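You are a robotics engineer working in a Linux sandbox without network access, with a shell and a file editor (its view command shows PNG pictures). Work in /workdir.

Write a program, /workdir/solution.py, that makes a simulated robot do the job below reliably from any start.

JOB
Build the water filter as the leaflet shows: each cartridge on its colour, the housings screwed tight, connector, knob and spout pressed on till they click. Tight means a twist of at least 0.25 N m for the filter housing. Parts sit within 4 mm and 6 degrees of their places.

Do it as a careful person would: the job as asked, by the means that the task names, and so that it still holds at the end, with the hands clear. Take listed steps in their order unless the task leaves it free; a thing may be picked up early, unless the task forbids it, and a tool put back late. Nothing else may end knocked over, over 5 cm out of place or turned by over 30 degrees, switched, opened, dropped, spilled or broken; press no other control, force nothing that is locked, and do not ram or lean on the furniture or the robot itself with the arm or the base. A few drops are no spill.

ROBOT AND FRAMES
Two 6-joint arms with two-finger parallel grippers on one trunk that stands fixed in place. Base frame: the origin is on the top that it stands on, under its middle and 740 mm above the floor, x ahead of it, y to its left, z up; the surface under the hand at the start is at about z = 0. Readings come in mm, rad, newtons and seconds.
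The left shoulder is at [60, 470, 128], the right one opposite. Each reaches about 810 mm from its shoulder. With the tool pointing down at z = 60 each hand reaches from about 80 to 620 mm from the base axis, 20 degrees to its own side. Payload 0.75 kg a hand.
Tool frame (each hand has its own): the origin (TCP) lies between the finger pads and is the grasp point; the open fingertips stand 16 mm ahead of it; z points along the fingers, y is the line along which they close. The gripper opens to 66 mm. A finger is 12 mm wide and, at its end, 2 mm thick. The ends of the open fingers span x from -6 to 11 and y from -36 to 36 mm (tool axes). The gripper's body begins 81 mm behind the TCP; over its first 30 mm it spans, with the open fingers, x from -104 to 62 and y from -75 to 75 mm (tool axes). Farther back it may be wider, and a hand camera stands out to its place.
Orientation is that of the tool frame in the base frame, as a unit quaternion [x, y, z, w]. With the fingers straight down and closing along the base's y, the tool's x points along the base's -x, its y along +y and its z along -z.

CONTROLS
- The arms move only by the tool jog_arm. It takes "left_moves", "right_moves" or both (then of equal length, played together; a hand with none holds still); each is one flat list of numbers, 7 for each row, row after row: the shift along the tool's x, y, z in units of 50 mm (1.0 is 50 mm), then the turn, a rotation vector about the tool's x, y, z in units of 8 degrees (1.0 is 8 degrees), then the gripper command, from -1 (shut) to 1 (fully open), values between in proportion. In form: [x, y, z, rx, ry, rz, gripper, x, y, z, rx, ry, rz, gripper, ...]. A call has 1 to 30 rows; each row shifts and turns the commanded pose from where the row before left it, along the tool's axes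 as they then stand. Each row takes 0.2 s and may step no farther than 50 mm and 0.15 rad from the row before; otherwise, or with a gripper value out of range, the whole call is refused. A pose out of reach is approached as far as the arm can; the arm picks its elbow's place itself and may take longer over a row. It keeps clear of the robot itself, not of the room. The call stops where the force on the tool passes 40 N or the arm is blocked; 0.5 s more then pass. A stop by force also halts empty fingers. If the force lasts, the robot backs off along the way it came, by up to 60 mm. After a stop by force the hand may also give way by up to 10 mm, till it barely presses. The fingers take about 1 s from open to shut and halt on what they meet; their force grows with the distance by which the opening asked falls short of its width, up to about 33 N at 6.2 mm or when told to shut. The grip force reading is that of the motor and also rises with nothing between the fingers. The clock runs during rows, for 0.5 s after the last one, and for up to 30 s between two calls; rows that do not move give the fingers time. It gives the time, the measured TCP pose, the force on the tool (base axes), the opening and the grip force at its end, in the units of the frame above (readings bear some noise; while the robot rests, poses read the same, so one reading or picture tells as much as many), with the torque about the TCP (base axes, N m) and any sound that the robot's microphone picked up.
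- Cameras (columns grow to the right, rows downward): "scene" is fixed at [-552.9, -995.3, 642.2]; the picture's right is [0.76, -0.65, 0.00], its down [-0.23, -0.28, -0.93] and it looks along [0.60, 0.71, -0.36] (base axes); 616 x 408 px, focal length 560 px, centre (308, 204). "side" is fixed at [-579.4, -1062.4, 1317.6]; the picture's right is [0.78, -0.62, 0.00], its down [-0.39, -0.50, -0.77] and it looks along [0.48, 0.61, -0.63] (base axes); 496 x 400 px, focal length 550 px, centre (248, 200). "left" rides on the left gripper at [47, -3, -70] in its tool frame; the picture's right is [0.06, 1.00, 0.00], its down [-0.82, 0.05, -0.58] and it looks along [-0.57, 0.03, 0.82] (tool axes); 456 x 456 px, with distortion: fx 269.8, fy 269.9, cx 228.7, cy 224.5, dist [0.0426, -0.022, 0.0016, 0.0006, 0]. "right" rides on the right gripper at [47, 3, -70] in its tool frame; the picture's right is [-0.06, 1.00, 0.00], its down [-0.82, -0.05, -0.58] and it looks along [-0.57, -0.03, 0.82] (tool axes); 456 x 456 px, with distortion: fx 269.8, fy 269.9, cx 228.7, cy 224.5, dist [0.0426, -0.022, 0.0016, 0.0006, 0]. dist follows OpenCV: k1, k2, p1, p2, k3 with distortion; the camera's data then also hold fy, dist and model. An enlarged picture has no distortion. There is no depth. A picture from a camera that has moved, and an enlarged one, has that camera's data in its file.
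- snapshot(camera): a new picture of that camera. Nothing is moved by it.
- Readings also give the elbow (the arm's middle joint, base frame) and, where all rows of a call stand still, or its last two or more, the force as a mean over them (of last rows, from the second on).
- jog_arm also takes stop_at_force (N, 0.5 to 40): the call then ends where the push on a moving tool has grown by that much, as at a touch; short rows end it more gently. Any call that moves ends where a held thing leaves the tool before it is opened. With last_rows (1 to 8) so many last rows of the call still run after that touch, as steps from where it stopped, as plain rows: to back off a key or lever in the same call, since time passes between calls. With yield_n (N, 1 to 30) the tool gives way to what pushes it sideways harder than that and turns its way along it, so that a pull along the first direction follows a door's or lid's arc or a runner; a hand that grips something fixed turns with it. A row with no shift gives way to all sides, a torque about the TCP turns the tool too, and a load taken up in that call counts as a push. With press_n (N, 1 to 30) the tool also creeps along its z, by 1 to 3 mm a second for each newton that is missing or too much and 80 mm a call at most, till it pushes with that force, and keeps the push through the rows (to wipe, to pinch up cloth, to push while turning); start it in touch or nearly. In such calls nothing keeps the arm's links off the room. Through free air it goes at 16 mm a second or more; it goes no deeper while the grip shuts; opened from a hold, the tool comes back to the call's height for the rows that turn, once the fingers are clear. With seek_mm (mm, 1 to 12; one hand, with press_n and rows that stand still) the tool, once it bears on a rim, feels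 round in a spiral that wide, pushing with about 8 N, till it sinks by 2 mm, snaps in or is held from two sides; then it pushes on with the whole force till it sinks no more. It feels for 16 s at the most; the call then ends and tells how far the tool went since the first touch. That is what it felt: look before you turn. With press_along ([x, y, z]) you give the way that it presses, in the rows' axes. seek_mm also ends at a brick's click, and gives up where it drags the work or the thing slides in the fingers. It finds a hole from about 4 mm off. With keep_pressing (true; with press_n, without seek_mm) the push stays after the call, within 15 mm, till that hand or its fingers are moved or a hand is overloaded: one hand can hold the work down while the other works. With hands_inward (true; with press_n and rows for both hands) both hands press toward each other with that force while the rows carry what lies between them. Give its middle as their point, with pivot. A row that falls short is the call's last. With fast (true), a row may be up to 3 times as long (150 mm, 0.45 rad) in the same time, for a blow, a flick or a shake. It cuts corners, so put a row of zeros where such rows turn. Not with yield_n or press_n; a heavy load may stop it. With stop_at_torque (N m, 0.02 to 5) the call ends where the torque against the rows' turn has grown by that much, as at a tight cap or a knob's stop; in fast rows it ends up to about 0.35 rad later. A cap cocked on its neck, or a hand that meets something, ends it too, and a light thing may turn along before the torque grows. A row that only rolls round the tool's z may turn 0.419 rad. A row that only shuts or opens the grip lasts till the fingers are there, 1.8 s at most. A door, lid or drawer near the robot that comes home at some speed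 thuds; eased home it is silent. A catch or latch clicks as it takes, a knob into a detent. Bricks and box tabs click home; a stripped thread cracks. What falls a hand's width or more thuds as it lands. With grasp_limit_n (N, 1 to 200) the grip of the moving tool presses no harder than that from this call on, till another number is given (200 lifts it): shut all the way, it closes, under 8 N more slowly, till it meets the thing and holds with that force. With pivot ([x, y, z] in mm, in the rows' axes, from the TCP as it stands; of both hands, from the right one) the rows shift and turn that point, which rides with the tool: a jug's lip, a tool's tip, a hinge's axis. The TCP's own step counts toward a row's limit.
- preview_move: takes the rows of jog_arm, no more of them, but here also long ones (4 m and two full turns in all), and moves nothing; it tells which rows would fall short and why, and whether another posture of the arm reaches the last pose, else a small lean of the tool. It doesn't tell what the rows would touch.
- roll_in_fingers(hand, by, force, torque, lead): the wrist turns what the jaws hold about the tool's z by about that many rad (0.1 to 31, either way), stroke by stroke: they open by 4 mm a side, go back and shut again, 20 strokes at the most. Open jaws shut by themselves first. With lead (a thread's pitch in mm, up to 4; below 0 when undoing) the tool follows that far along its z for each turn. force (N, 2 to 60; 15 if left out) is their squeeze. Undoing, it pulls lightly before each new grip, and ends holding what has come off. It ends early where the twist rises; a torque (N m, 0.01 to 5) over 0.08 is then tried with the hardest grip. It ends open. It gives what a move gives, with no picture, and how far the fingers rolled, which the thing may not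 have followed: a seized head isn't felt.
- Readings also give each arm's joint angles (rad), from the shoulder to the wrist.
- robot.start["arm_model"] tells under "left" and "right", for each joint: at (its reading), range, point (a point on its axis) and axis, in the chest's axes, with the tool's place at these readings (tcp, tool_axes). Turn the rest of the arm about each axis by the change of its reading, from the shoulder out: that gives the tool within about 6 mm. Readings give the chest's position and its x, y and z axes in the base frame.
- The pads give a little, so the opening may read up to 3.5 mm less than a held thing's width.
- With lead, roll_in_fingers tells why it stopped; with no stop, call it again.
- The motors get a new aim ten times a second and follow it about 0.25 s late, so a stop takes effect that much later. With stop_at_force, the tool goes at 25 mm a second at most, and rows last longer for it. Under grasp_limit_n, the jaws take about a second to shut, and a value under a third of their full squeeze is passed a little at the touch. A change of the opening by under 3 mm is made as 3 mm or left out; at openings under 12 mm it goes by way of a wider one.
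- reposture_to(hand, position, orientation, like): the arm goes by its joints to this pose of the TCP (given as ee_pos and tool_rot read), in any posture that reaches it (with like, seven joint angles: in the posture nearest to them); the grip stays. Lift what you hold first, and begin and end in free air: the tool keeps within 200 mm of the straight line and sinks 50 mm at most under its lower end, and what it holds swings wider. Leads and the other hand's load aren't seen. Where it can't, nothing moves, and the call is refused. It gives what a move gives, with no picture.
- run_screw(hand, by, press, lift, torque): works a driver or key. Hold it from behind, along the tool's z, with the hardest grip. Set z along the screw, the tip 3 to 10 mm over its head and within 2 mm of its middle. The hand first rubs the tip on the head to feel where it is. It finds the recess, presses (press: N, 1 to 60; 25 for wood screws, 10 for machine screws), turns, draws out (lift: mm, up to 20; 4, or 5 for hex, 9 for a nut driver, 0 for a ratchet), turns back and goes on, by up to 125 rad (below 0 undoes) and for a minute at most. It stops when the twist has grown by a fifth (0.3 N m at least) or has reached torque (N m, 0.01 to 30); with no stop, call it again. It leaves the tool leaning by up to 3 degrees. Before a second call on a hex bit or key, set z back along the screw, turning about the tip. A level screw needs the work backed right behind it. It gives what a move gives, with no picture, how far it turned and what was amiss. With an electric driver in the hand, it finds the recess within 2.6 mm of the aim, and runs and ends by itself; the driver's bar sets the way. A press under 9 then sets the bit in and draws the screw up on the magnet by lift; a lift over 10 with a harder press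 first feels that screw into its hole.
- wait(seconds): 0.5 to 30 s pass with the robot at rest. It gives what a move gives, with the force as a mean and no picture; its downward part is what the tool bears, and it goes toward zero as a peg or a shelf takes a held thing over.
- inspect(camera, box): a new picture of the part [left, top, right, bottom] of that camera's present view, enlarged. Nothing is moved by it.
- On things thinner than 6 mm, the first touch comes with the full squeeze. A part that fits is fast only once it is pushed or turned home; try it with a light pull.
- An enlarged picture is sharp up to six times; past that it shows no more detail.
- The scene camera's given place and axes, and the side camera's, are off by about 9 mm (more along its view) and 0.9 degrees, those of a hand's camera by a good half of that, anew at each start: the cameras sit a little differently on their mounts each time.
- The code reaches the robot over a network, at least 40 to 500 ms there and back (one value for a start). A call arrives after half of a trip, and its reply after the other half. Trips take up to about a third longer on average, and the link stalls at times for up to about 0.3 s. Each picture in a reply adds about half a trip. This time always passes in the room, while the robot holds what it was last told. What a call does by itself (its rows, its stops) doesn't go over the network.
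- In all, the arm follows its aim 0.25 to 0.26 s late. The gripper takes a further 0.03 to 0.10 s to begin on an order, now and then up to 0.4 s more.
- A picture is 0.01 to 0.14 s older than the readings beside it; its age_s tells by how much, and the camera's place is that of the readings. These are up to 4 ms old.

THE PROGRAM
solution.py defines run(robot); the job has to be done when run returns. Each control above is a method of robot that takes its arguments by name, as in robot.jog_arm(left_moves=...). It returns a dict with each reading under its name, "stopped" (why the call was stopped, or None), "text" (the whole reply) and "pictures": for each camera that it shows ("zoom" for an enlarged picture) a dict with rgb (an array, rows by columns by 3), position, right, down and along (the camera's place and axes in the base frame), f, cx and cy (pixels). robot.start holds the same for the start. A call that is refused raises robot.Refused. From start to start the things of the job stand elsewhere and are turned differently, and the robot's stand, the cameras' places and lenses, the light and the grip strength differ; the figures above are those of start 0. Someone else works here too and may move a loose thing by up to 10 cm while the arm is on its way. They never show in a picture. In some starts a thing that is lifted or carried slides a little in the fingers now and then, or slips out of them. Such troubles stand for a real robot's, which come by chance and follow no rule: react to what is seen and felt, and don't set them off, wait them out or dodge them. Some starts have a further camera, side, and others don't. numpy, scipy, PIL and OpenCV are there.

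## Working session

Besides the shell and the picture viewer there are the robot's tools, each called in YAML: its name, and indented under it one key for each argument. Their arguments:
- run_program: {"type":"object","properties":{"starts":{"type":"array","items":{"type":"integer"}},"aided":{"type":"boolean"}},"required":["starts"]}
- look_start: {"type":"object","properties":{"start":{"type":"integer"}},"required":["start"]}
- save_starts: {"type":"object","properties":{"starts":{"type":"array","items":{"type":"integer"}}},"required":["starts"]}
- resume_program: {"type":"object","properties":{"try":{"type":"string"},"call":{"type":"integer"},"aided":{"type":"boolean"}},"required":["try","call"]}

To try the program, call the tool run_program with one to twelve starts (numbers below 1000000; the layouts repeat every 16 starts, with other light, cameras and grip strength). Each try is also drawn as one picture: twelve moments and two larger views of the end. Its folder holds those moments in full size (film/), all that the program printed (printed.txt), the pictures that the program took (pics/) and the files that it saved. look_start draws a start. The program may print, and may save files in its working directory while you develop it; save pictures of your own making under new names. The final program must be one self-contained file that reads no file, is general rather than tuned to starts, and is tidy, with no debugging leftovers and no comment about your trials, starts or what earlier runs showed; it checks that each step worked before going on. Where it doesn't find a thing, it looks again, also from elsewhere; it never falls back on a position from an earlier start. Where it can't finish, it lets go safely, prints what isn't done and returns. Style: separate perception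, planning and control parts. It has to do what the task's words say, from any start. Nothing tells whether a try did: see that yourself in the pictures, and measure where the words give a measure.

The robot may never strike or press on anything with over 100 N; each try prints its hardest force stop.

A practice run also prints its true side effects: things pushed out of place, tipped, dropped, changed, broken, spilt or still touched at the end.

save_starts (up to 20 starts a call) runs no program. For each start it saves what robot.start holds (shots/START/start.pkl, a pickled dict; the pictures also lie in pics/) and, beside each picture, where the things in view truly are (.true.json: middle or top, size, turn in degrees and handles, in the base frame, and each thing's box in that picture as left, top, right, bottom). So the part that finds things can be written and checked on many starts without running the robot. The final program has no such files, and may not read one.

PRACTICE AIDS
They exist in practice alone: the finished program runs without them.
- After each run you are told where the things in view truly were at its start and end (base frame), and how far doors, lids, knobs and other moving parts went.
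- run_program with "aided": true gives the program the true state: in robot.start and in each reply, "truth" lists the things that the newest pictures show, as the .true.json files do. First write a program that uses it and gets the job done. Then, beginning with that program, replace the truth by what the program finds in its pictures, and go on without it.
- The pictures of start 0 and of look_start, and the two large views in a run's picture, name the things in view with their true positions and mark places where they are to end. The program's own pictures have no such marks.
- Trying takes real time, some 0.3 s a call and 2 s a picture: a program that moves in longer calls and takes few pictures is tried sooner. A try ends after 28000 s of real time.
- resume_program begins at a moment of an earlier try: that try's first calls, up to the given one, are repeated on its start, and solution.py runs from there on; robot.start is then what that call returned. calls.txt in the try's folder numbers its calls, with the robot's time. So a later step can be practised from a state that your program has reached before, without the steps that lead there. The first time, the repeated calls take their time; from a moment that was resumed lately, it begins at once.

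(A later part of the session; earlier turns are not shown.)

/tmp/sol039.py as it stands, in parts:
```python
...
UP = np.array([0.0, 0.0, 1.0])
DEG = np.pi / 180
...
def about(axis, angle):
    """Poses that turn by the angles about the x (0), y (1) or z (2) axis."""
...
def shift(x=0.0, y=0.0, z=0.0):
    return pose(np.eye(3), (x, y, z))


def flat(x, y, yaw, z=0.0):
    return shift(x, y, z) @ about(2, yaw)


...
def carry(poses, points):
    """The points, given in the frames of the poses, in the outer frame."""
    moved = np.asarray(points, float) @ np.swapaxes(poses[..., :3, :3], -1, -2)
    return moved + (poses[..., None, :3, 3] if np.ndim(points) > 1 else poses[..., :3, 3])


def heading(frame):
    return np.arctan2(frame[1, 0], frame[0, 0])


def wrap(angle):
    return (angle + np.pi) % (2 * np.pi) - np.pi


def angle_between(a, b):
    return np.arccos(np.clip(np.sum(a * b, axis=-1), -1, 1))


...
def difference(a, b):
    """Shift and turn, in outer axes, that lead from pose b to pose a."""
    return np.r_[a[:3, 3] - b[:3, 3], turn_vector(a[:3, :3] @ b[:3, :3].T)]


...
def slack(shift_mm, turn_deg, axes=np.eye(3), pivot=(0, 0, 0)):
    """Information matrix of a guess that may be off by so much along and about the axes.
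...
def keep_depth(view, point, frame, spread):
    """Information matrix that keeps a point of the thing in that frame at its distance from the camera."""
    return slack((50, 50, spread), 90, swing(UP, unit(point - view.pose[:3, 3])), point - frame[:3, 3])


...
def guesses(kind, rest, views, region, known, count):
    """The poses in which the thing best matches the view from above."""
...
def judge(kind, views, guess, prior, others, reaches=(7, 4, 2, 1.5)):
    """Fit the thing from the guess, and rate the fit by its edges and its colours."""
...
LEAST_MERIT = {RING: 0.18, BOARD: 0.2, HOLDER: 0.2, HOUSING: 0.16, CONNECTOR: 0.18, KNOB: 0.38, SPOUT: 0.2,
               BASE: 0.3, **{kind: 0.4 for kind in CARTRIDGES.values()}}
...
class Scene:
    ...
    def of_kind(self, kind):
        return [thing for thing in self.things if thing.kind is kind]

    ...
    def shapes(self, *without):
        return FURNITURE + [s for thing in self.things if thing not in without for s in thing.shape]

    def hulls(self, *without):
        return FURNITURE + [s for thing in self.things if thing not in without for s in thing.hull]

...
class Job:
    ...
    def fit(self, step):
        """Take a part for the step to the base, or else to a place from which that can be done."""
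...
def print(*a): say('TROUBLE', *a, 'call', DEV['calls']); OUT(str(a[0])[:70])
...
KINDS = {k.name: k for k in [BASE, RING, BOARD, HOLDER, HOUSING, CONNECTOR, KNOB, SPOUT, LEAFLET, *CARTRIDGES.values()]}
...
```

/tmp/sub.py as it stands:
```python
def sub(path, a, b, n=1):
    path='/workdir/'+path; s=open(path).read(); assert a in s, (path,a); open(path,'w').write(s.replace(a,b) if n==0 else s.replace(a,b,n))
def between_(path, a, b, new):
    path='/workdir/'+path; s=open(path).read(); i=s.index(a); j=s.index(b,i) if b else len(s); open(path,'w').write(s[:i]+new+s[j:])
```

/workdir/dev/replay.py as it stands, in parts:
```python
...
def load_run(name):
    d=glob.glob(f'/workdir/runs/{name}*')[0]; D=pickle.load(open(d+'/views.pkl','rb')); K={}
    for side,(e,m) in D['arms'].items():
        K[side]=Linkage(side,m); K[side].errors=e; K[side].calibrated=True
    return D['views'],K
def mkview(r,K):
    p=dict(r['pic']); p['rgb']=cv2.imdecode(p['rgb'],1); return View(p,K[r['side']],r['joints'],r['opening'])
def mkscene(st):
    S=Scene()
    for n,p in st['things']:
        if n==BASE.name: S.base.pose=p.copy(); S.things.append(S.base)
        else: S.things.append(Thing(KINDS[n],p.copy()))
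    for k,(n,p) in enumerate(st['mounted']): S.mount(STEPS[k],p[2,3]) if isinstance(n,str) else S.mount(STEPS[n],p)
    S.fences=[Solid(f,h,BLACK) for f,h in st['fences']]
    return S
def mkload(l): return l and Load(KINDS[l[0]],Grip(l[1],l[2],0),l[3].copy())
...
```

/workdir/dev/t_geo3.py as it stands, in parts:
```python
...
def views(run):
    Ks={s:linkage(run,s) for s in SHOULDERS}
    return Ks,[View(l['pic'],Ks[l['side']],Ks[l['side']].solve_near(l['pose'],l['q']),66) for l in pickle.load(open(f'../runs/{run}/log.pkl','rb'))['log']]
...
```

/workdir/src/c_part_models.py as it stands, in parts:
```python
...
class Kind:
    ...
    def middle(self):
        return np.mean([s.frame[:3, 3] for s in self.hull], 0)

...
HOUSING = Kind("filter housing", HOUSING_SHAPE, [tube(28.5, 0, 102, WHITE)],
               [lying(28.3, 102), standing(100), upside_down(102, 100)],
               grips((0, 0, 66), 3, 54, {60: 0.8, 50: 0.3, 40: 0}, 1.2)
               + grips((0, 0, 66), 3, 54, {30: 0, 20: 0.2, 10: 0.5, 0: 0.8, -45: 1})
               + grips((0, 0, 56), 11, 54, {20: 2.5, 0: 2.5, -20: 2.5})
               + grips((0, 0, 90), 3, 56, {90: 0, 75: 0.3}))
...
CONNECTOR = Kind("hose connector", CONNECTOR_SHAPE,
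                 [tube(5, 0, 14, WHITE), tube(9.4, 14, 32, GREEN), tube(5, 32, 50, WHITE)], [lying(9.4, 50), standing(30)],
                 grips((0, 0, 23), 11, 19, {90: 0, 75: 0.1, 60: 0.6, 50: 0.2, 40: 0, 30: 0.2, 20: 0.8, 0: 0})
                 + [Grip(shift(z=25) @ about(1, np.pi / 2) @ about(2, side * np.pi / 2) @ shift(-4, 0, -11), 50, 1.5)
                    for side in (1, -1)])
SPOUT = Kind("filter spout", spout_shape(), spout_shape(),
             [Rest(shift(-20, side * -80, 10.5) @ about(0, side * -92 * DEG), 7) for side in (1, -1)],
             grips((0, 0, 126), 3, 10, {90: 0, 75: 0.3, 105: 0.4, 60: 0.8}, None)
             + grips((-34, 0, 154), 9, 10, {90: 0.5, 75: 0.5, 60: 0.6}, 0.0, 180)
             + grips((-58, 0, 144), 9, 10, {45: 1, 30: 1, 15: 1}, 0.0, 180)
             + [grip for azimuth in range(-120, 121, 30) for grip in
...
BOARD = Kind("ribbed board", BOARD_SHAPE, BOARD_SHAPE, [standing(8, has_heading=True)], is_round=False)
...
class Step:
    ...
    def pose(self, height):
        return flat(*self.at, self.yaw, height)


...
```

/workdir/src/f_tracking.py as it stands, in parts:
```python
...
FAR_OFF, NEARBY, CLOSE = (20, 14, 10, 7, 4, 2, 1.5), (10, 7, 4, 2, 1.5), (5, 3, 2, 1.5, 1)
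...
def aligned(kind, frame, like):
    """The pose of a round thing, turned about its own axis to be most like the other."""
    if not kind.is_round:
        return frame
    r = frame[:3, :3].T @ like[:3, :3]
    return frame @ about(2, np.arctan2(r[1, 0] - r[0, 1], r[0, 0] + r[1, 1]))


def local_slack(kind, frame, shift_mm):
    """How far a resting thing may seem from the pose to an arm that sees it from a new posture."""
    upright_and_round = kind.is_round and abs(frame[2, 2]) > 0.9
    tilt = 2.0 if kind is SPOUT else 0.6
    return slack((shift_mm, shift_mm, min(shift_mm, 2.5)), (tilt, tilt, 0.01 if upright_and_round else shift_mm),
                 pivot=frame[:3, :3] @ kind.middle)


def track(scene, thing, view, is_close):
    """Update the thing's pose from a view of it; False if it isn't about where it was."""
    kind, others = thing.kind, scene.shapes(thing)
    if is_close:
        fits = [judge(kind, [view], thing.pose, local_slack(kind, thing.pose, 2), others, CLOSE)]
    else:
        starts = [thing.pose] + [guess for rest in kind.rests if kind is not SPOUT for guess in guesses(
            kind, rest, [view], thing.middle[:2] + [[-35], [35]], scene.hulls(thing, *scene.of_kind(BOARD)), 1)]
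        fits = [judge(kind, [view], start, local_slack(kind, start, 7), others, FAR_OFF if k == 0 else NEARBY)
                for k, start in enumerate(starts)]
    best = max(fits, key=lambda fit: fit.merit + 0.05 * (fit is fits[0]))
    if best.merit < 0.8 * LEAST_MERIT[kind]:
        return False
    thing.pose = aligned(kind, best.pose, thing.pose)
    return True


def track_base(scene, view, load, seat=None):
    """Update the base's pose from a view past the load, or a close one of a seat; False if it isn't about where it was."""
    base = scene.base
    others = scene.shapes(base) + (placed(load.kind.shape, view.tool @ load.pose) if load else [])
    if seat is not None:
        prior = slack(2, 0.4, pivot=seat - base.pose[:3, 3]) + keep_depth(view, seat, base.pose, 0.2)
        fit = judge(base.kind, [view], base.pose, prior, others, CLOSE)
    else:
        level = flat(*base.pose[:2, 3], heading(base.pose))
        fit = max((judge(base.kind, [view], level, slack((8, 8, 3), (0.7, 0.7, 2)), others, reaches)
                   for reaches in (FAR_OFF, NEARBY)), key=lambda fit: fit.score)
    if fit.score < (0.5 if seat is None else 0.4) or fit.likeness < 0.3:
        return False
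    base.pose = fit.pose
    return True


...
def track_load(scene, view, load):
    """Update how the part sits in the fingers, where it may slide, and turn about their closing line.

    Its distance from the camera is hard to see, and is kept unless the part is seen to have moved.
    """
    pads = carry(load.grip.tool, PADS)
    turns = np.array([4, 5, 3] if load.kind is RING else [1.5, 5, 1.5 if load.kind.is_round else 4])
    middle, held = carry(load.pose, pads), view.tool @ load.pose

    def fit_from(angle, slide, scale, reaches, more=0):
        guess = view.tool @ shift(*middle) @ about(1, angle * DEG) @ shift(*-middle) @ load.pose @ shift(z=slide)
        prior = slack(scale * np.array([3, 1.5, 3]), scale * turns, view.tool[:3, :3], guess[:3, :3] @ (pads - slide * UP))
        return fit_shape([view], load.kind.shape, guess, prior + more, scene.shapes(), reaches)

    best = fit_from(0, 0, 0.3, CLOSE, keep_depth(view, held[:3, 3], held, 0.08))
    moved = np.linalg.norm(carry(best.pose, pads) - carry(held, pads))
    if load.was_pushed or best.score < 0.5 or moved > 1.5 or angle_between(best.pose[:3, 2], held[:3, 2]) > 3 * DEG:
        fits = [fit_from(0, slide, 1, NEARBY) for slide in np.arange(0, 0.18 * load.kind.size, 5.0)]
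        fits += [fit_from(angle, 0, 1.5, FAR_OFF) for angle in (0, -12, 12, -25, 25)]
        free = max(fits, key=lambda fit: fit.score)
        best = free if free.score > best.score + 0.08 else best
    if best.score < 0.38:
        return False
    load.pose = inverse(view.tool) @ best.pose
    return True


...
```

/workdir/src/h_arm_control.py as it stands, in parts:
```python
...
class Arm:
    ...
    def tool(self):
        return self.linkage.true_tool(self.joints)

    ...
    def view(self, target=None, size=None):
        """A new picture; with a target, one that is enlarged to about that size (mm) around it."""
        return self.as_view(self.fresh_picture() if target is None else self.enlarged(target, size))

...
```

View /tmp/m.png

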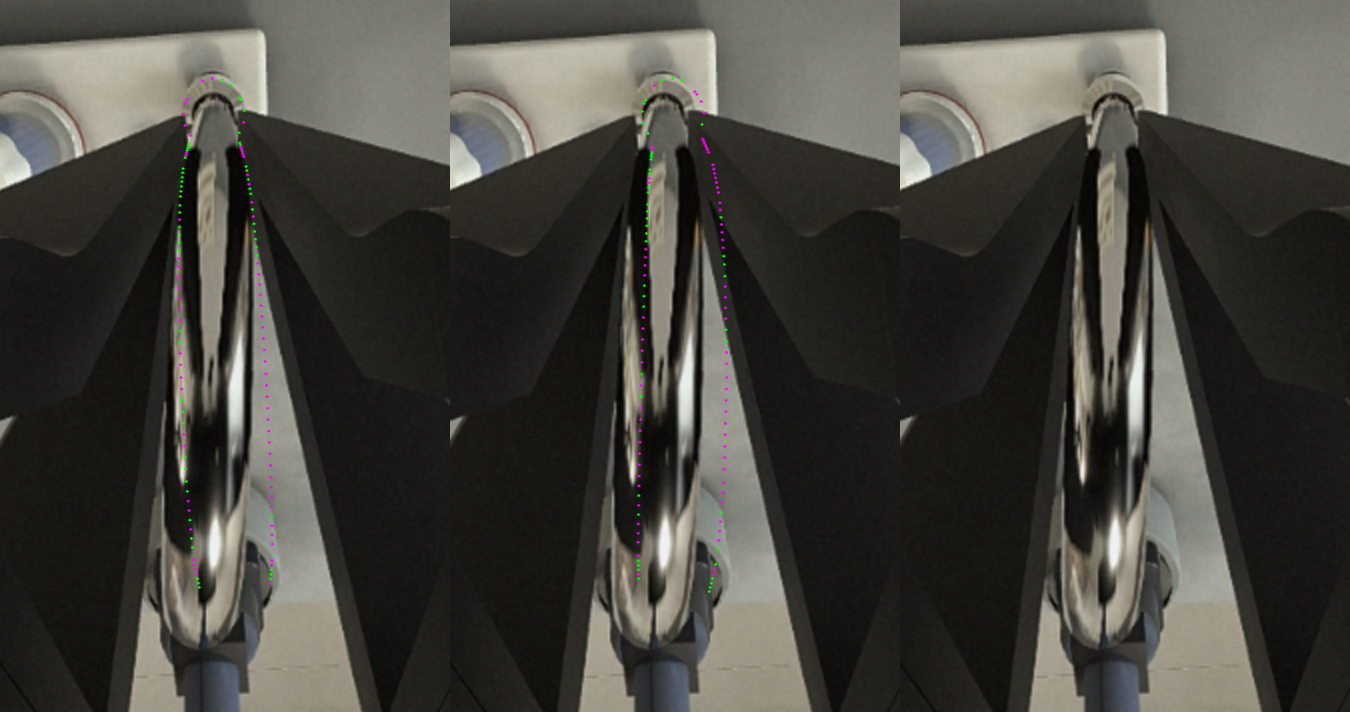

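```bash
cd /workdir; cat > /tmp/e.py <<'E'
exec(open('/tmp/sub.py').read())
between_('src/f_tracking.py','def track(scene','def track_base(','''def end_for_end(kind, frame):
    return frame @ shift(*kind.middle) @ about(0, np.pi) @ shift(*-kind.middle)


def track(scene, thing, view, is_close):
    """Update the thing's pose from a view of it; False if it isn't about where it was."""
    kind, others = thing.kind, scene.shapes(thing)

    def fit_from(start, shift_mm, reaches):
        return judge(kind, [view], start, local_slack(kind, start, shift_mm), others, reaches)

    fits = [fit_from(thing.pose, 2, CLOSE) if is_close else fit_from(thing.pose, 7, FAR_OFF)]
    if kind in (HOUSING, CONNECTOR):
        fits.append(fit_from(end_for_end(kind, fits[0].pose), 4, NEARBY))
    # Edges that are found where they were expected tell enough, even where shadows spoil the colours.
    fits = [replace(fit, likeness=max(fit.likeness, 0.35)) for fit in fits]
    if not is_close and kind is not SPOUT:
        fits += [fit_from(guess, 7, NEARBY) for rest in kind.rests for guess in guesses(
            kind, rest, [view], thing.middle[:2] + [[-35], [35]], scene.hulls(thing, *scene.of_kind(BOARD)), 1)]
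    best = max(fits, key=lambda fit: fit.merit + 0.03 * (fit is fits[0]))
    if best.merit < 0.8 * LEAST_MERIT[kind]:
        return False
    thing.pose = aligned(kind, best.pose, thing.pose)
    return True


''')
sub('src/f_tracking.py','''    if fit.score < (0.5 if seat is None else 0.4) or fit.likeness < 0.3:''','''    if fit.score < (0.5 if seat is None else 0.4) or fit.score < 0.65 and fit.likeness < 0.3:''')
between_('src/f_tracking.py','    def fit_from(angle, slide','    if best.score < 0.38','''    def fit_from(scale, reaches, angle=0, slide=0, twist=0, more=0):
        guess = view.tool @ shift(*middle) @ about(1, angle * DEG) @ shift(*-middle) @ load.pose @ flat(0, 0, twist * DEG, slide)
        prior = slack(scale * np.array([3, 1.5, 3]), scale * turns, view.tool[:3, :3], guess[:3, :3] @ (pads - slide * UP))
        return fit_shape([view], load.kind.shape, guess, prior + more, scene.shapes(), reaches)

    def rating(fit):
        return fit.score * min(fit.count / max(kept.count, 1), 1)

    steady = keep_depth(view, held[:3, 3], held, 0.08)
    best = kept = fit_from(0.3, CLOSE, more=steady)
    if not load.kind.is_round:
        best = max([kept] + [fit_from(0.4, CLOSE, twist=twist, more=steady) for twist in (-9, -6, -3, 3, 6, 9)], key=rating)
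    moved = np.linalg.norm(carry(best.pose, pads) - carry(held, pads))
    if load.was_pushed or best.score < 0.5 or moved > 1.5 or angle_between(best.pose[:3, 2], held[:3, 2]) > 3 * DEG:
        fits = [fit_from(1, NEARBY, slide=slide) for slide in np.arange(0, 0.18 * load.kind.size, 5.0)]
        free = max(fits + [fit_from(1.5, FAR_OFF, angle) for angle in (0, -12, 12, -25, 25)], key=rating)
        best = free if rating(free) > rating(best) + 0.08 else best
''')
E
python3 /tmp/e.py; cat /tmp/sub.py; cd dev; cat > t22.py <<'E'
exec(open('replay.py').read())
# t22.py track|track_load|track_base KINDWORD runs... : replays logged uses, compares with truth
what,word=sys.argv[1:3]; FITS=[]
_fs=fit_shape
def fit_shape(*a,**k): f=_fs(*a,**k); FITS.append(f); return f
for pat in sys.argv[3:]:
  for d in sorted(glob.glob(f'/workdir/runs/{pat}*')):
    if not os.path.exists(d+'/views.pkl'): continue
    name=os.path.basename(d); R,K=load_run(name)
    for n,r in enumerate(R):
        for nm,st,a,b in r.get('uses',[]):
            if nm!=what: continue
            S=mkscene(st); kind=S.things[a].kind if nm=='track' else KINDS[a[0]]
            if word not in kind.name: continue
            v=mkview(r,K); FITS.clear()
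            if nm=='track': t=S.things[a]; P0=t.pose; ok=track(S,t,v,b); P=t.pose
            else: l=mkload(a); P0=v.tool@l.pose; ok=track_load(S,v,l); P=v.tool@l.pose
            m,m0=carry(P,kind.middle),carry(P0,kind.middle); T=[x for x in r['truth'] if x['name']==kind.name]
            T=min(T,key=lambda x:np.linalg.norm(x['centre']-m)) if T else dict(centre=m*np.nan,yaw=np.nan,tilt=np.nan)
            dd=difference(P,P0); line='%s #%d %s moved %.1f turned %.0f dz %.0f yaw %.1f/%.0f tilt %.0f/%.0f '%(name[:3]+name[9:],n,ok,np.linalg.norm(m-m0),np.linalg.norm(dd[3:])/DEG,m[2]-T['centre'][2],wrap(heading(P)+np.pi/2)/DEG,T['yaw'],angle_between(P[:3,2],UP)/DEG,T['tilt'])+' '.join('%.2f/%.2f/%d'%(f.score,f.likeness,f.count) for f in FITS[:int(os.environ.get('N',3))])
            if eval(os.environ.get('IF','True')): print(line,flush=True)
E
N=7 python3 t22.py track_load spout 038 039
```

```text
def sub(path, a, b, n=1):
    path='/workdir/'+path; s=open(path).read(); assert a in s, (path,a); open(path,'w').write(s.replace(a,b) if n==0 else s.replace(a,b,n))
def between_(path, a, b, new):
    path='/workdir/'+path; s=open(path).read(); i=s.index(a); j=s.index(b,i) if b else len(s); open(path,'w').write(s[:i]+new+s[j:])
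0383 #10 True moved 0.6 turned 1 dz 32 yaw -90.8/-90 tilt 2/2 0.77/0.00/97 0.74/0.00/84 0.75/0.00/84 0.78/0.00/88 0.68/0.00/91 0.72/0.00/78 0.74/0.00/81
0383 #11 True moved 3.7 turned 9 dz 31 yaw -98.8/-89 tilt 1/0 0.79/0.00/175 0.80/0.00/176 0.78/0.00/174 0.79/0.00/176 0.79/0.00/175 0.80/0.00/175 0.77/0.00/175
0383 #12 True moved 1.8 turned 3 dz 11 yaw -92.8/-89 tilt 1/2 0.63/0.00/177 0.68/0.00/171 0.63/0.00/179 0.71/0.00/173 0.65/0.00/178 0.70/0.00/171 0.63/0.00/178
0383 #13 True moved 0.3 turned 0 dz 10 yaw -89.8/-89 tilt 1/1 0.66/0.00/174 0.65/0.00/175 0.65/0.00/177 0.65/0.00/177 0.65/0.00/177 0.65/0.00/175 0.65/0.00/177
0383 #14 True moved 1.4 turned 3 dz 10 yaw -86.8/-89 tilt 1/2 0.62/0.00/179 0.62/0.00/179 0.62/0.00/180 0.61/0.00/180 0.63/0.00/180 0.61/0.00/180 0.60/0.00/180
0383 #15 True moved 3.5 turned 9 dz 10 yaw -98.8/-89 tilt 1/1 0.60/0.00/177 0.63/0.00/177 0.61/0.00/177 0.61/0.00/176 0.62/0.00/178 0.62/0.00/177 0.59/0.00/177
0383 #16 True moved 1.4 turned 3 dz 10 yaw -92.8/-89 tilt 1/1 0.59/0.00/177 0.62/0.00/177 0.62/0.00/178 0.63/0.00/176 0.61/0.00/178 0.57/0.00/180 0.63/0.00/178
0383 #17 True moved 3.6 turned 9 dz 10 yaw -80.4/-89 tilt 1/2 0.60/0.00/178 0.61/0.00/181 0.61/0.00/179 0.61/0.00/179 0.62/0.00/179 0.58/0.00/181 0.62/0.00/179
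0383 #18 True moved 0.3 turned 1 dz 10 yaw 179.8/-179 tilt 2/4 0.54/0.00/93 0.47/0.00/85 0.43/0.00/85 0.50/0.00/86 0.34/0.00/80 0.40/0.00/81 0.46/0.00/79
03934 #95 True moved 3.1 turned 8 dz 31 yaw -100.1/-96 tilt 2/1 0.56/0.00/42 0.67/0.00/38 0.68/0.00/36 0.63/0.00/37 0.37/0.00/40 0.46/0.00/34 0.50/0.00/37
03934 #96 True moved 0.3 turned 0 dz 31 yaw -91.6/-96 tilt 1/2 1.00/0.00/25 1.00/0.00/27 1.00/0.00/26 1.00/0.00/27 1.00/0.00/27 1.00/0.00/26 1.00/0.00/27
03943 #106 True moved 0.6 turned 1 dz 34 yaw -29.0/-30 tilt 1/3 0.65/0.00/51 0.50/0.00/103 0.45/0.00/98 0.34/0.00/40 0.50/0.00/79 0.55/0.00/95 0.49/0.00/116
03943 #109 True moved 4.6 turned 1 dz 34 yaw 80.0/80 tilt 1/1 0.26/0.00/59 0.29/0.00/61 0.29/0.00/59 0.33/0.00/59 0.30/0.00/61 0.31/0.00/61 0.32/0.00/63
03943 #113 True moved 1.3 turned 3 dz 35 yaw 82.8/80 tilt 1/0 0.62/0.00/68 0.61/0.00/69 0.65/0.00/68 0.62/0.00/68 0.66/0.00/68 0.63/0.00/67 0.63/0.00/67
03943 #117 True moved 2.6 turned 6 dz 19 yaw 145.9/152 tilt 60/60 0.67/0.00/67 0.75/0.00/68 0.78/0.00/66 0.75/0.00/67 0.77/0.00/67 0.70/0.00/68 0.72/0.00/66
03943 #124 True moved 3.3 turned 9 dz 38 yaw -39.2/-30 tilt 0/1 0.71/0.00/146 0.77/0.00/149 0.74/0.00/147 0.74/0.00/146 0.73/0.00/147 0.76/0.00/146 0.70/0.00/147
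03943 #127 True moved 0.4 turned 0 dz 35 yaw 30.5/31 tilt 1/2 0.91/0.00/34 0.42/0.00/86 0.49/0.00/87 0.46/0.00/62 0.54/0.00/53 0.49/0.00/99 0.40/0.00/82
03943 #130 True moved 0.6 turned 2 dz 37 yaw 77.3/84 tilt 1/4 0.43/0.00/100 0.34/0.00/105 0.36/0.00/104 0.44/0.00/101 0.36/0.00/104 0.39/0.00/101 0.33/0.00/104
03943 #131 True moved 10.5 turned 6 dz 36 yaw 78.9/82 tilt 6/5 0.37/0.00/221 0.38/0.00/221 0.39/0.00/220 0.39/0.00/219 0.39/0.00/219 0.39/0.00/220 0.39/0.00/220
03944 #95 True moved 1.5 turned 1 dz 33 yaw -29.3/-31 tilt 1/2 0.45/0.00/48 0.43/0.00/103 0.37/0.00/101 0.39/0.00/36 0.72/0.00/67 0.43/0.00/98 0.46/0.00/119
03944 #97 True moved 0.0 turned 0 dz 36 yaw -30.6/-31 tilt 7/2 0.81/0.00/41 0.46/0.00/82 0.46/0.00/70 0.27/0.00/38 0.53/0.00/95 0.50/0.00/106 0.56/0.00/125
03944 #99 True moved 0.0 turned 0 dz 36 yaw -30.6/-31 tilt 7/2 0.79/0.00/43 0.47/0.00/84 0.46/0.00/71 0.27/0.00/38 0.55/0.00/94 0.52/0.00/105 0.58/0.00/126
03944 #101 True moved 0.1 turned 0 dz 19 yaw -30.7/-30 tilt 60/58 0.62/0.00/39 0.39/0.00/81 0.47/0.00/74 0.18/0.00/38 0.37/0.00/100 0.33/0.00/102 0.40/0.00/124
```

```bash
cd /workdir; wc -l src/*; cat src/a_geometry.py src/b_robot_model.py
```

```text
   202 src/a_geometry.py
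   124 src/b_robot_model.py
   214 src/c_part_models.py
   243 src/d_fitting.py
    68 src/e_calibration.py
   183 src/f_finding.py
   128 src/f_scene.py
   137 src/f_tracking.py
   429 src/g_planning.py
   213 src/h_arm_control.py
   121 src/i_workcell.py
   329 src/j_job.py
  2391 total
"""Builds the water filter: rings, cartridges, housings, knob, connector and spout.

Lengths are in mm, angles in rad, poses are 4 x 4 matrices in the base frame.
The file has five parts: geometry, models, perception, planning and control.
"""
import functools
import itertools
from dataclasses import dataclass, field, replace

import cv2
import numpy as np
from scipy.linalg import block_diag
from scipy.optimize import least_squares
from scipy.spatial.transform import Rotation

# ======================================================================
# Geometry
# ======================================================================

UP = np.array([0.0, 0.0, 1.0])
DEG = np.pi / 180


class Trouble(Exception):
    """A step did not work out; it may be tried anew."""


def unit(v):
    return v / np.maximum(np.linalg.norm(v, axis=-1, keepdims=True), 1e-12)


def turn(vector):
    return Rotation.from_rotvec(vector).as_matrix()


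def turn_vector(matrix):
    return Rotation.from_matrix(matrix).as_rotvec()


def about(axis, angle):
    """Poses that turn by the angles about the x (0), y (1) or z (2) axis."""
    angle = np.asarray(angle, float)
    out = np.broadcast_to(np.eye(4), angle.shape + (4, 4)).copy()
    i, j = (axis + 1) % 3, (axis + 2) % 3
    out[..., i, i] = out[..., j, j] = np.cos(angle)
    out[..., j, i] = np.sin(angle)
    out[..., i, j] = -np.sin(angle)
    return out


def pose(rotation, position):
    out = np.eye(4)
    out[:3, :3], out[:3, 3] = rotation, position
    return out


def shift(x=0.0, y=0.0, z=0.0):
    return pose(np.eye(3), (x, y, z))


def flat(x, y, yaw, z=0.0):
    return shift(x, y, z) @ about(2, yaw)


def inverse(poses):
    return np.linalg.inv(poses)


def carry(poses, points):
    """The points, given in the frames of the poses, in the outer frame."""
    moved = np.asarray(points, float) @ np.swapaxes(poses[..., :3, :3], -1, -2)
    return moved + (poses[..., None, :3, 3] if np.ndim(points) > 1 else poses[..., :3, 3])


def heading(frame):
    return np.arctan2(frame[1, 0], frame[0, 0])


def wrap(angle):
    return (angle + np.pi) % (2 * np.pi) - np.pi


def angle_between(a, b):
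    return np.arccos(np.clip(np.sum(a * b, axis=-1), -1, 1))


def swing(a, b):
    """The smallest rotation that takes the direction a to the direction b."""
    return turn(unit(np.cross(a, b)) * angle_between(a, b))


def difference(a, b):
    """Shift and turn, in outer axes, that lead from pose b to pose a."""
    return np.r_[a[:3, 3] - b[:3, 3], turn_vector(a[:3, :3] @ b[:3, :3].T)]


def nudged(frame, step):
    return pose(turn(step[3:]) @ frame[:3, :3], frame[:3, 3] + step[:3])


def circle(radius, z, count=12, start=0.0, end=2 * np.pi):
    a = start + (end - start) * (np.arange(count) + 0.5) / count
    return np.c_[radius * np.cos(a), radius * np.sin(a), np.full(count, z)]


def lattice(xs, ys, zs):
    return np.array(list(itertools.product(*map(np.atleast_1d, (xs, ys, zs)))), float)


@dataclass(frozen=True, eq=False)
class Solid:
    """A box, or a cylinder along z with an optional bore."""
    frame: np.ndarray
    half: np.ndarray
    colour: tuple
    radius: float = 1e4
    bore: float = 0.0
    rims: bool = True

    @property
    def is_round(self):
        return self.radius < 1e3


def tube(radius, low, high, colour, bore=0.0, at=(0, 0), rims=True):
    half = np.array([radius, radius, (high - low) / 2])
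    return Solid(shift(*at, (low + high) / 2), half, colour, radius, bore, rims)


def cone(radii, low, high, colour):
    """A cone with these radii at its ends, as a pile of thin tubes."""
    levels = np.linspace(low, high, 4)
    return [tube(radius, a, b, colour, rims=False) for radius, a, b in zip(np.linspace(*radii, 7)[1::2], levels, levels[1:])]


def block(low, high, colour):
    low, high = np.array(low, float), np.array(high, float)
    return Solid(shift(*(low + high) / 2), (high - low) / 2, colour)


def rod(radius, a, b, colour):
    a, b = np.array(a, float), np.array(b, float)
    half = np.array([radius, radius, np.linalg.norm(b - a) / 2])
    return Solid(pose(swing(UP, unit(b - a)), (a + b) / 2), half, colour, radius, rims=False)


def placed(solids, frame):
    return [replace(s, frame=frame @ s.frame) for s in solids]


def lowest_point(solids, frame):
    """The height of the lowest point of round solids, given in that frame."""
    return min(s.frame[2, 3] - abs(s.frame[2, 2]) * s.half[2] - np.hypot(*s.frame[2, :2]) * s.radius
               for s in placed(solids, frame))


def cast(solids, rays):
    """Distance to, and number of, the first solid along rays from the origin (-1: none)."""
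    frames = np.array([s.frame for s in solids])
    half = np.array([s.half for s in solids])[:, None]
    radii = np.array([[s.radius, s.bore] for s in solids])
    o = -np.einsum("mj,mjk->mk", frames[:, :3, 3], frames[:, :3, :3])[:, None]
    d = rays @ frames[:, :3, :3]
    d = np.where(np.abs(d) < 1e-9, 1e-9, d)
    middle, width = -o / d, half / np.abs(d)
    enter, leave = (middle - width).max(2), (middle + width).min(2)
    slope = d[..., 0] ** 2 + d[..., 1] ** 2
    nearest = -(o[..., 0] * d[..., 0] + o[..., 1] * d[..., 1]) / slope
    miss = (o[..., 0] ** 2 + o[..., 1] ** 2) / slope - nearest ** 2
    outer = np.sqrt(np.maximum(radii[:, :1] ** 2 / slope - miss, 0))
    inner = np.sqrt(np.maximum(radii[:, 1:] ** 2 / slope - miss, 0))
    enter, leave = np.maximum(enter, nearest - outer), np.minimum(leave, nearest + outer)
    enter = np.where((np.abs(enter - nearest) < inner) & (radii[:, 1:] > 0), nearest + inner, enter)
    enter = np.where((enter < leave) & (enter > 0), enter, np.inf)
    first = enter.argmin(0)
    distance = enter[first, np.arange(len(rays))]
    return distance, np.where(np.isfinite(distance), first, -1)


def distance_to(solids, points, limit=60.0):
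    """Signed distance from the points to the nearest solid, cut off at the limit."""
    flat_points = points.reshape(-1, 3)
    best = np.full(len(flat_points), limit)
    if not len(flat_points):
        return best.reshape(points.shape[:-1])
    low, high = flat_points.min(0), flat_points.max(0)
    for s in solids:
        centre = s.frame[:3, 3]
        reach = np.abs(s.frame[:3, :3]) @ s.half + limit
        if np.any(centre + reach < low) or np.any(centre - reach > high):
            continue
        local = (flat_points - centre) @ s.frame[:3, :3]
        over = np.abs(local) - s.half
        if s.is_round:
            radial = np.hypot(local[:, 0], local[:, 1])
            over[:, 0] = np.maximum(radial - s.radius, s.bore - radial if s.bore else -1e3)
            over[:, 1] = -1e3
        outside = np.maximum(over, 0)
        deepest = np.maximum(np.maximum(over[:, 0], over[:, 1]), over[:, 2])
        best = np.minimum(best, np.sqrt(np.einsum("ij,ij->i", outside, outside)) + np.minimum(deepest, 0))
    return best.reshape(points.shape[:-1])


# ======================================================================
# Models: the arms
# ======================================================================

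UPPER_ARM, ELBOW_BEND = np.hypot(300, 59.55), np.arctan2(59.55, 300)
FOREARM, HAND_LENGTH = 300.0, 199.7
# The ranges that are used keep the elbow and the wrist from getting straight.
JOINT_LOW = np.array([-2.1, -1.815, 0.38, -3.05, 0.1, -3.05])
JOINT_HIGH = np.array([2.1, 1.222, 3.0, 3.05, 2.199, 3.05])
SHOULDERS = {"left": np.array([60.0, 470.0, 128.0]), "right": np.array([60.0, -470.0, 128.0])}
JOINT_SIGNS = {"left": np.array([-1, 1, 1, -1, 1, -1.0]), "right": np.ones(6)}
FULL_OPENING = 66.0
FINGERTIP = 17.0
PADS = np.array([3.0, 0.0, 8.0])


class Linkage:
    """Kinematics of one arm, and how its true pose departs from the one that the motors read.

    `errors` holds six joint offsets, six joint compliances under the arm's own weight, the
    shift and turn of the hand camera on its mount, and those of the whole arm on the table.
    """
    EXPECTED = np.r_[np.zeros(6), np.array([0, 0, -0.05, 0.35, 0.4, 0]) * DEG, np.zeros(12)]
    SPREAD = np.r_[np.array([3, 0.7, 0.7, 4, 2, 3, 0.01, 0.04, 0.1, 0.2, 0.2, 0.01]) * DEG,
                   [5.0] * 3, [0.5 * DEG] * 3, 2.5, 2.5, 1.5, 0.25 * DEG, 0.25 * DEG, 0.01 * DEG]

    def __init__(self, side, mount):
        self.shoulder = SHOULDERS[side]
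        self.mount = mount
        self.errors = self.EXPECTED.copy()
        self.calibrated = False

    def links(self, q):
        """Frames at the shoulder, elbow, wrist (before and after its pitch) and tool."""
        base = shift(*self.shoulder) @ about(2, q[..., 0])
        elbow = base @ about(1, q[..., 1] + ELBOW_BEND) @ shift(z=UPPER_ARM) @ about(1, q[..., 2] - ELBOW_BEND)
        forearm = elbow @ shift(z=FOREARM) @ about(2, q[..., 3])
        wrist = forearm @ about(1, q[..., 4])
        return base, elbow, forearm, wrist, wrist @ about(2, q[..., 5]) @ shift(z=HAND_LENGTH)

    def forward(self, q):
        return self.links(q)[-1]

    def reach(self, wrists):
        """The first three joint angles that put the wrist at these places; NaN where none do."""
        w = wrists - self.shoulder
        c = ((w ** 2).sum(-1) - UPPER_ARM ** 2 - FOREARM ** 2) / (2 * UPPER_ARM * FOREARM)
        bend = np.arccos(np.where(np.abs(c) > 1, np.nan, c))
        lean = np.arctan2(np.hypot(w[..., 0], w[..., 1]), w[..., 2])
        lean = lean - np.arctan2(FOREARM * np.sin(bend), UPPER_ARM + FOREARM * np.cos(bend))
        return np.stack([np.arctan2(w[..., 1], w[..., 0]), lean - ELBOW_BEND, bend + ELBOW_BEND], -1)

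    def solve(self, tools):
        q = self.reach(tools[..., :3, 3] - tools[..., :3, 2] * HAND_LENGTH)
        r = about(1, -q[..., 1] - q[..., 2]) @ about(2, -q[..., 0]) @ tools
        wrist = [np.arctan2(r[..., 1, 2], r[..., 0, 2]), np.arccos(np.clip(r[..., 2, 2], -1, 1)),
                 np.arctan2(r[..., 2, 1], -r[..., 2, 0])]
        return np.concatenate([q, np.stack(wrist, -1)], -1)

    def weight_torques(self, q):
        base, elbow, forearm, wrist, tool = self.links(q)
        s, e, w = base[..., :3, 3], elbow[..., :3, 3], wrist[..., :3, 3]
        masses = [(1, (s + e) / 2), (2, (e + w) / 2), (5, carry(tool, [-5, 0, -110]))]
        joints = [(s, base[..., :3, 2]), (s, base[..., :3, 1]), (e, elbow[..., :3, 1]),
                  (w, forearm[..., :3, 2]), (w, wrist[..., :3, 1]), (w, wrist[..., :3, 2])]
        weight = -0.00785 * UP
        return np.stack([sum((np.cross(c - point, weight) * axis).sum(-1) for last, c in masses if last >= j)
                         for j, (point, axis) in enumerate(joints)], -1)

    def true_joints(self, read):
        return read + self.errors[:6] + self.errors[6:12] * self.weight_torques(read)

    def read_joints(self, true):
        return true - (self.true_joints(true - self.errors[:6]) - (true - self.errors[:6]))

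    def footing(self):
        return nudged(shift(*self.shoulder), self.errors[18:]) @ shift(*-self.shoulder)

    def true_tool(self, read):
        """Where the tool truly is when the motors read these joint angles."""
        return self.footing() @ self.forward(self.true_joints(read))

    def readings_for(self, tools):
        """The joint angles to be read when the tool truly has these poses."""
        return self.read_joints(self.solve(inverse(self.footing()) @ tools))

    def camera_mount(self):
        return nudged(self.mount, self.errors[12:18])


def joint_margin(q):
    """How far the joints are from their limits (negative: beyond them or out of reach)."""
    return np.nan_to_num(np.minimum(q - JOINT_LOW, JOINT_HIGH - q).min(-1), nan=-1.0)


# Cross-sections of a finger: z, its span in x, and its inner and outer face beyond half the opening.
FINGER_SECTIONS = np.array([[FINGERTIP, -1, 10, 0, 2], [0, -6, 14, 0, 9.5], [-20, -14, 19, 1.5, 18],
                            [-40, -24, 28, 3, 26], [-56, -24, 28, 4, 26]])


def finger_corners(opening, side, sections=FINGER_SECTIONS):
    return np.vstack([lattice([x0, x1], side * (opening / 2 + np.array([y0, y1])), z) for z, x0, x1, y0, y1 in sections])


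def finger_points(opening):
    """Points on the surface of both fingers."""
    sections = np.array([[np.interp(-z, -FINGER_SECTIONS[:, 0], column) for column in FINGER_SECTIONS.T]
                         for z in (FINGERTIP, 9, 0, -12, -26, -40, -56)])
    corners = [finger_corners(opening, side, sections) for side in (1, -1)]
    backs = [lattice((x0 + x1) / 2, np.array([1, -1]) * (opening / 2 + y1), z) for z, x0, x1, _, y1 in sections[3:]]
    return np.vstack(corners + backs)


# The hand behind its fingers, as balls (x, y, z, radius): rail, camera, motor, bracket and wrist.
HAND_BALLS = np.array([[x, y, -81, 14] for x in (-9, 9) for y in np.linspace(-65, 65, 7)]
                      + [[51, 0, -79, 15], [30, 0, -82, 8], [-10, 0, -112, 33], [-52, 0, -120, 20]]
                      + [[x, y, z, 20] for x, z in ((-97, -108), (-76, -118)) for y in (-8, 8)]
                      + [[-5, 6, -150, 42], [0, 0, -195, 38]], float)


def hand_balls(opening):
    fingers = finger_points(opening)
    return np.vstack([np.c_[fingers, np.zeros(len(fingers))], HAND_BALLS])
```

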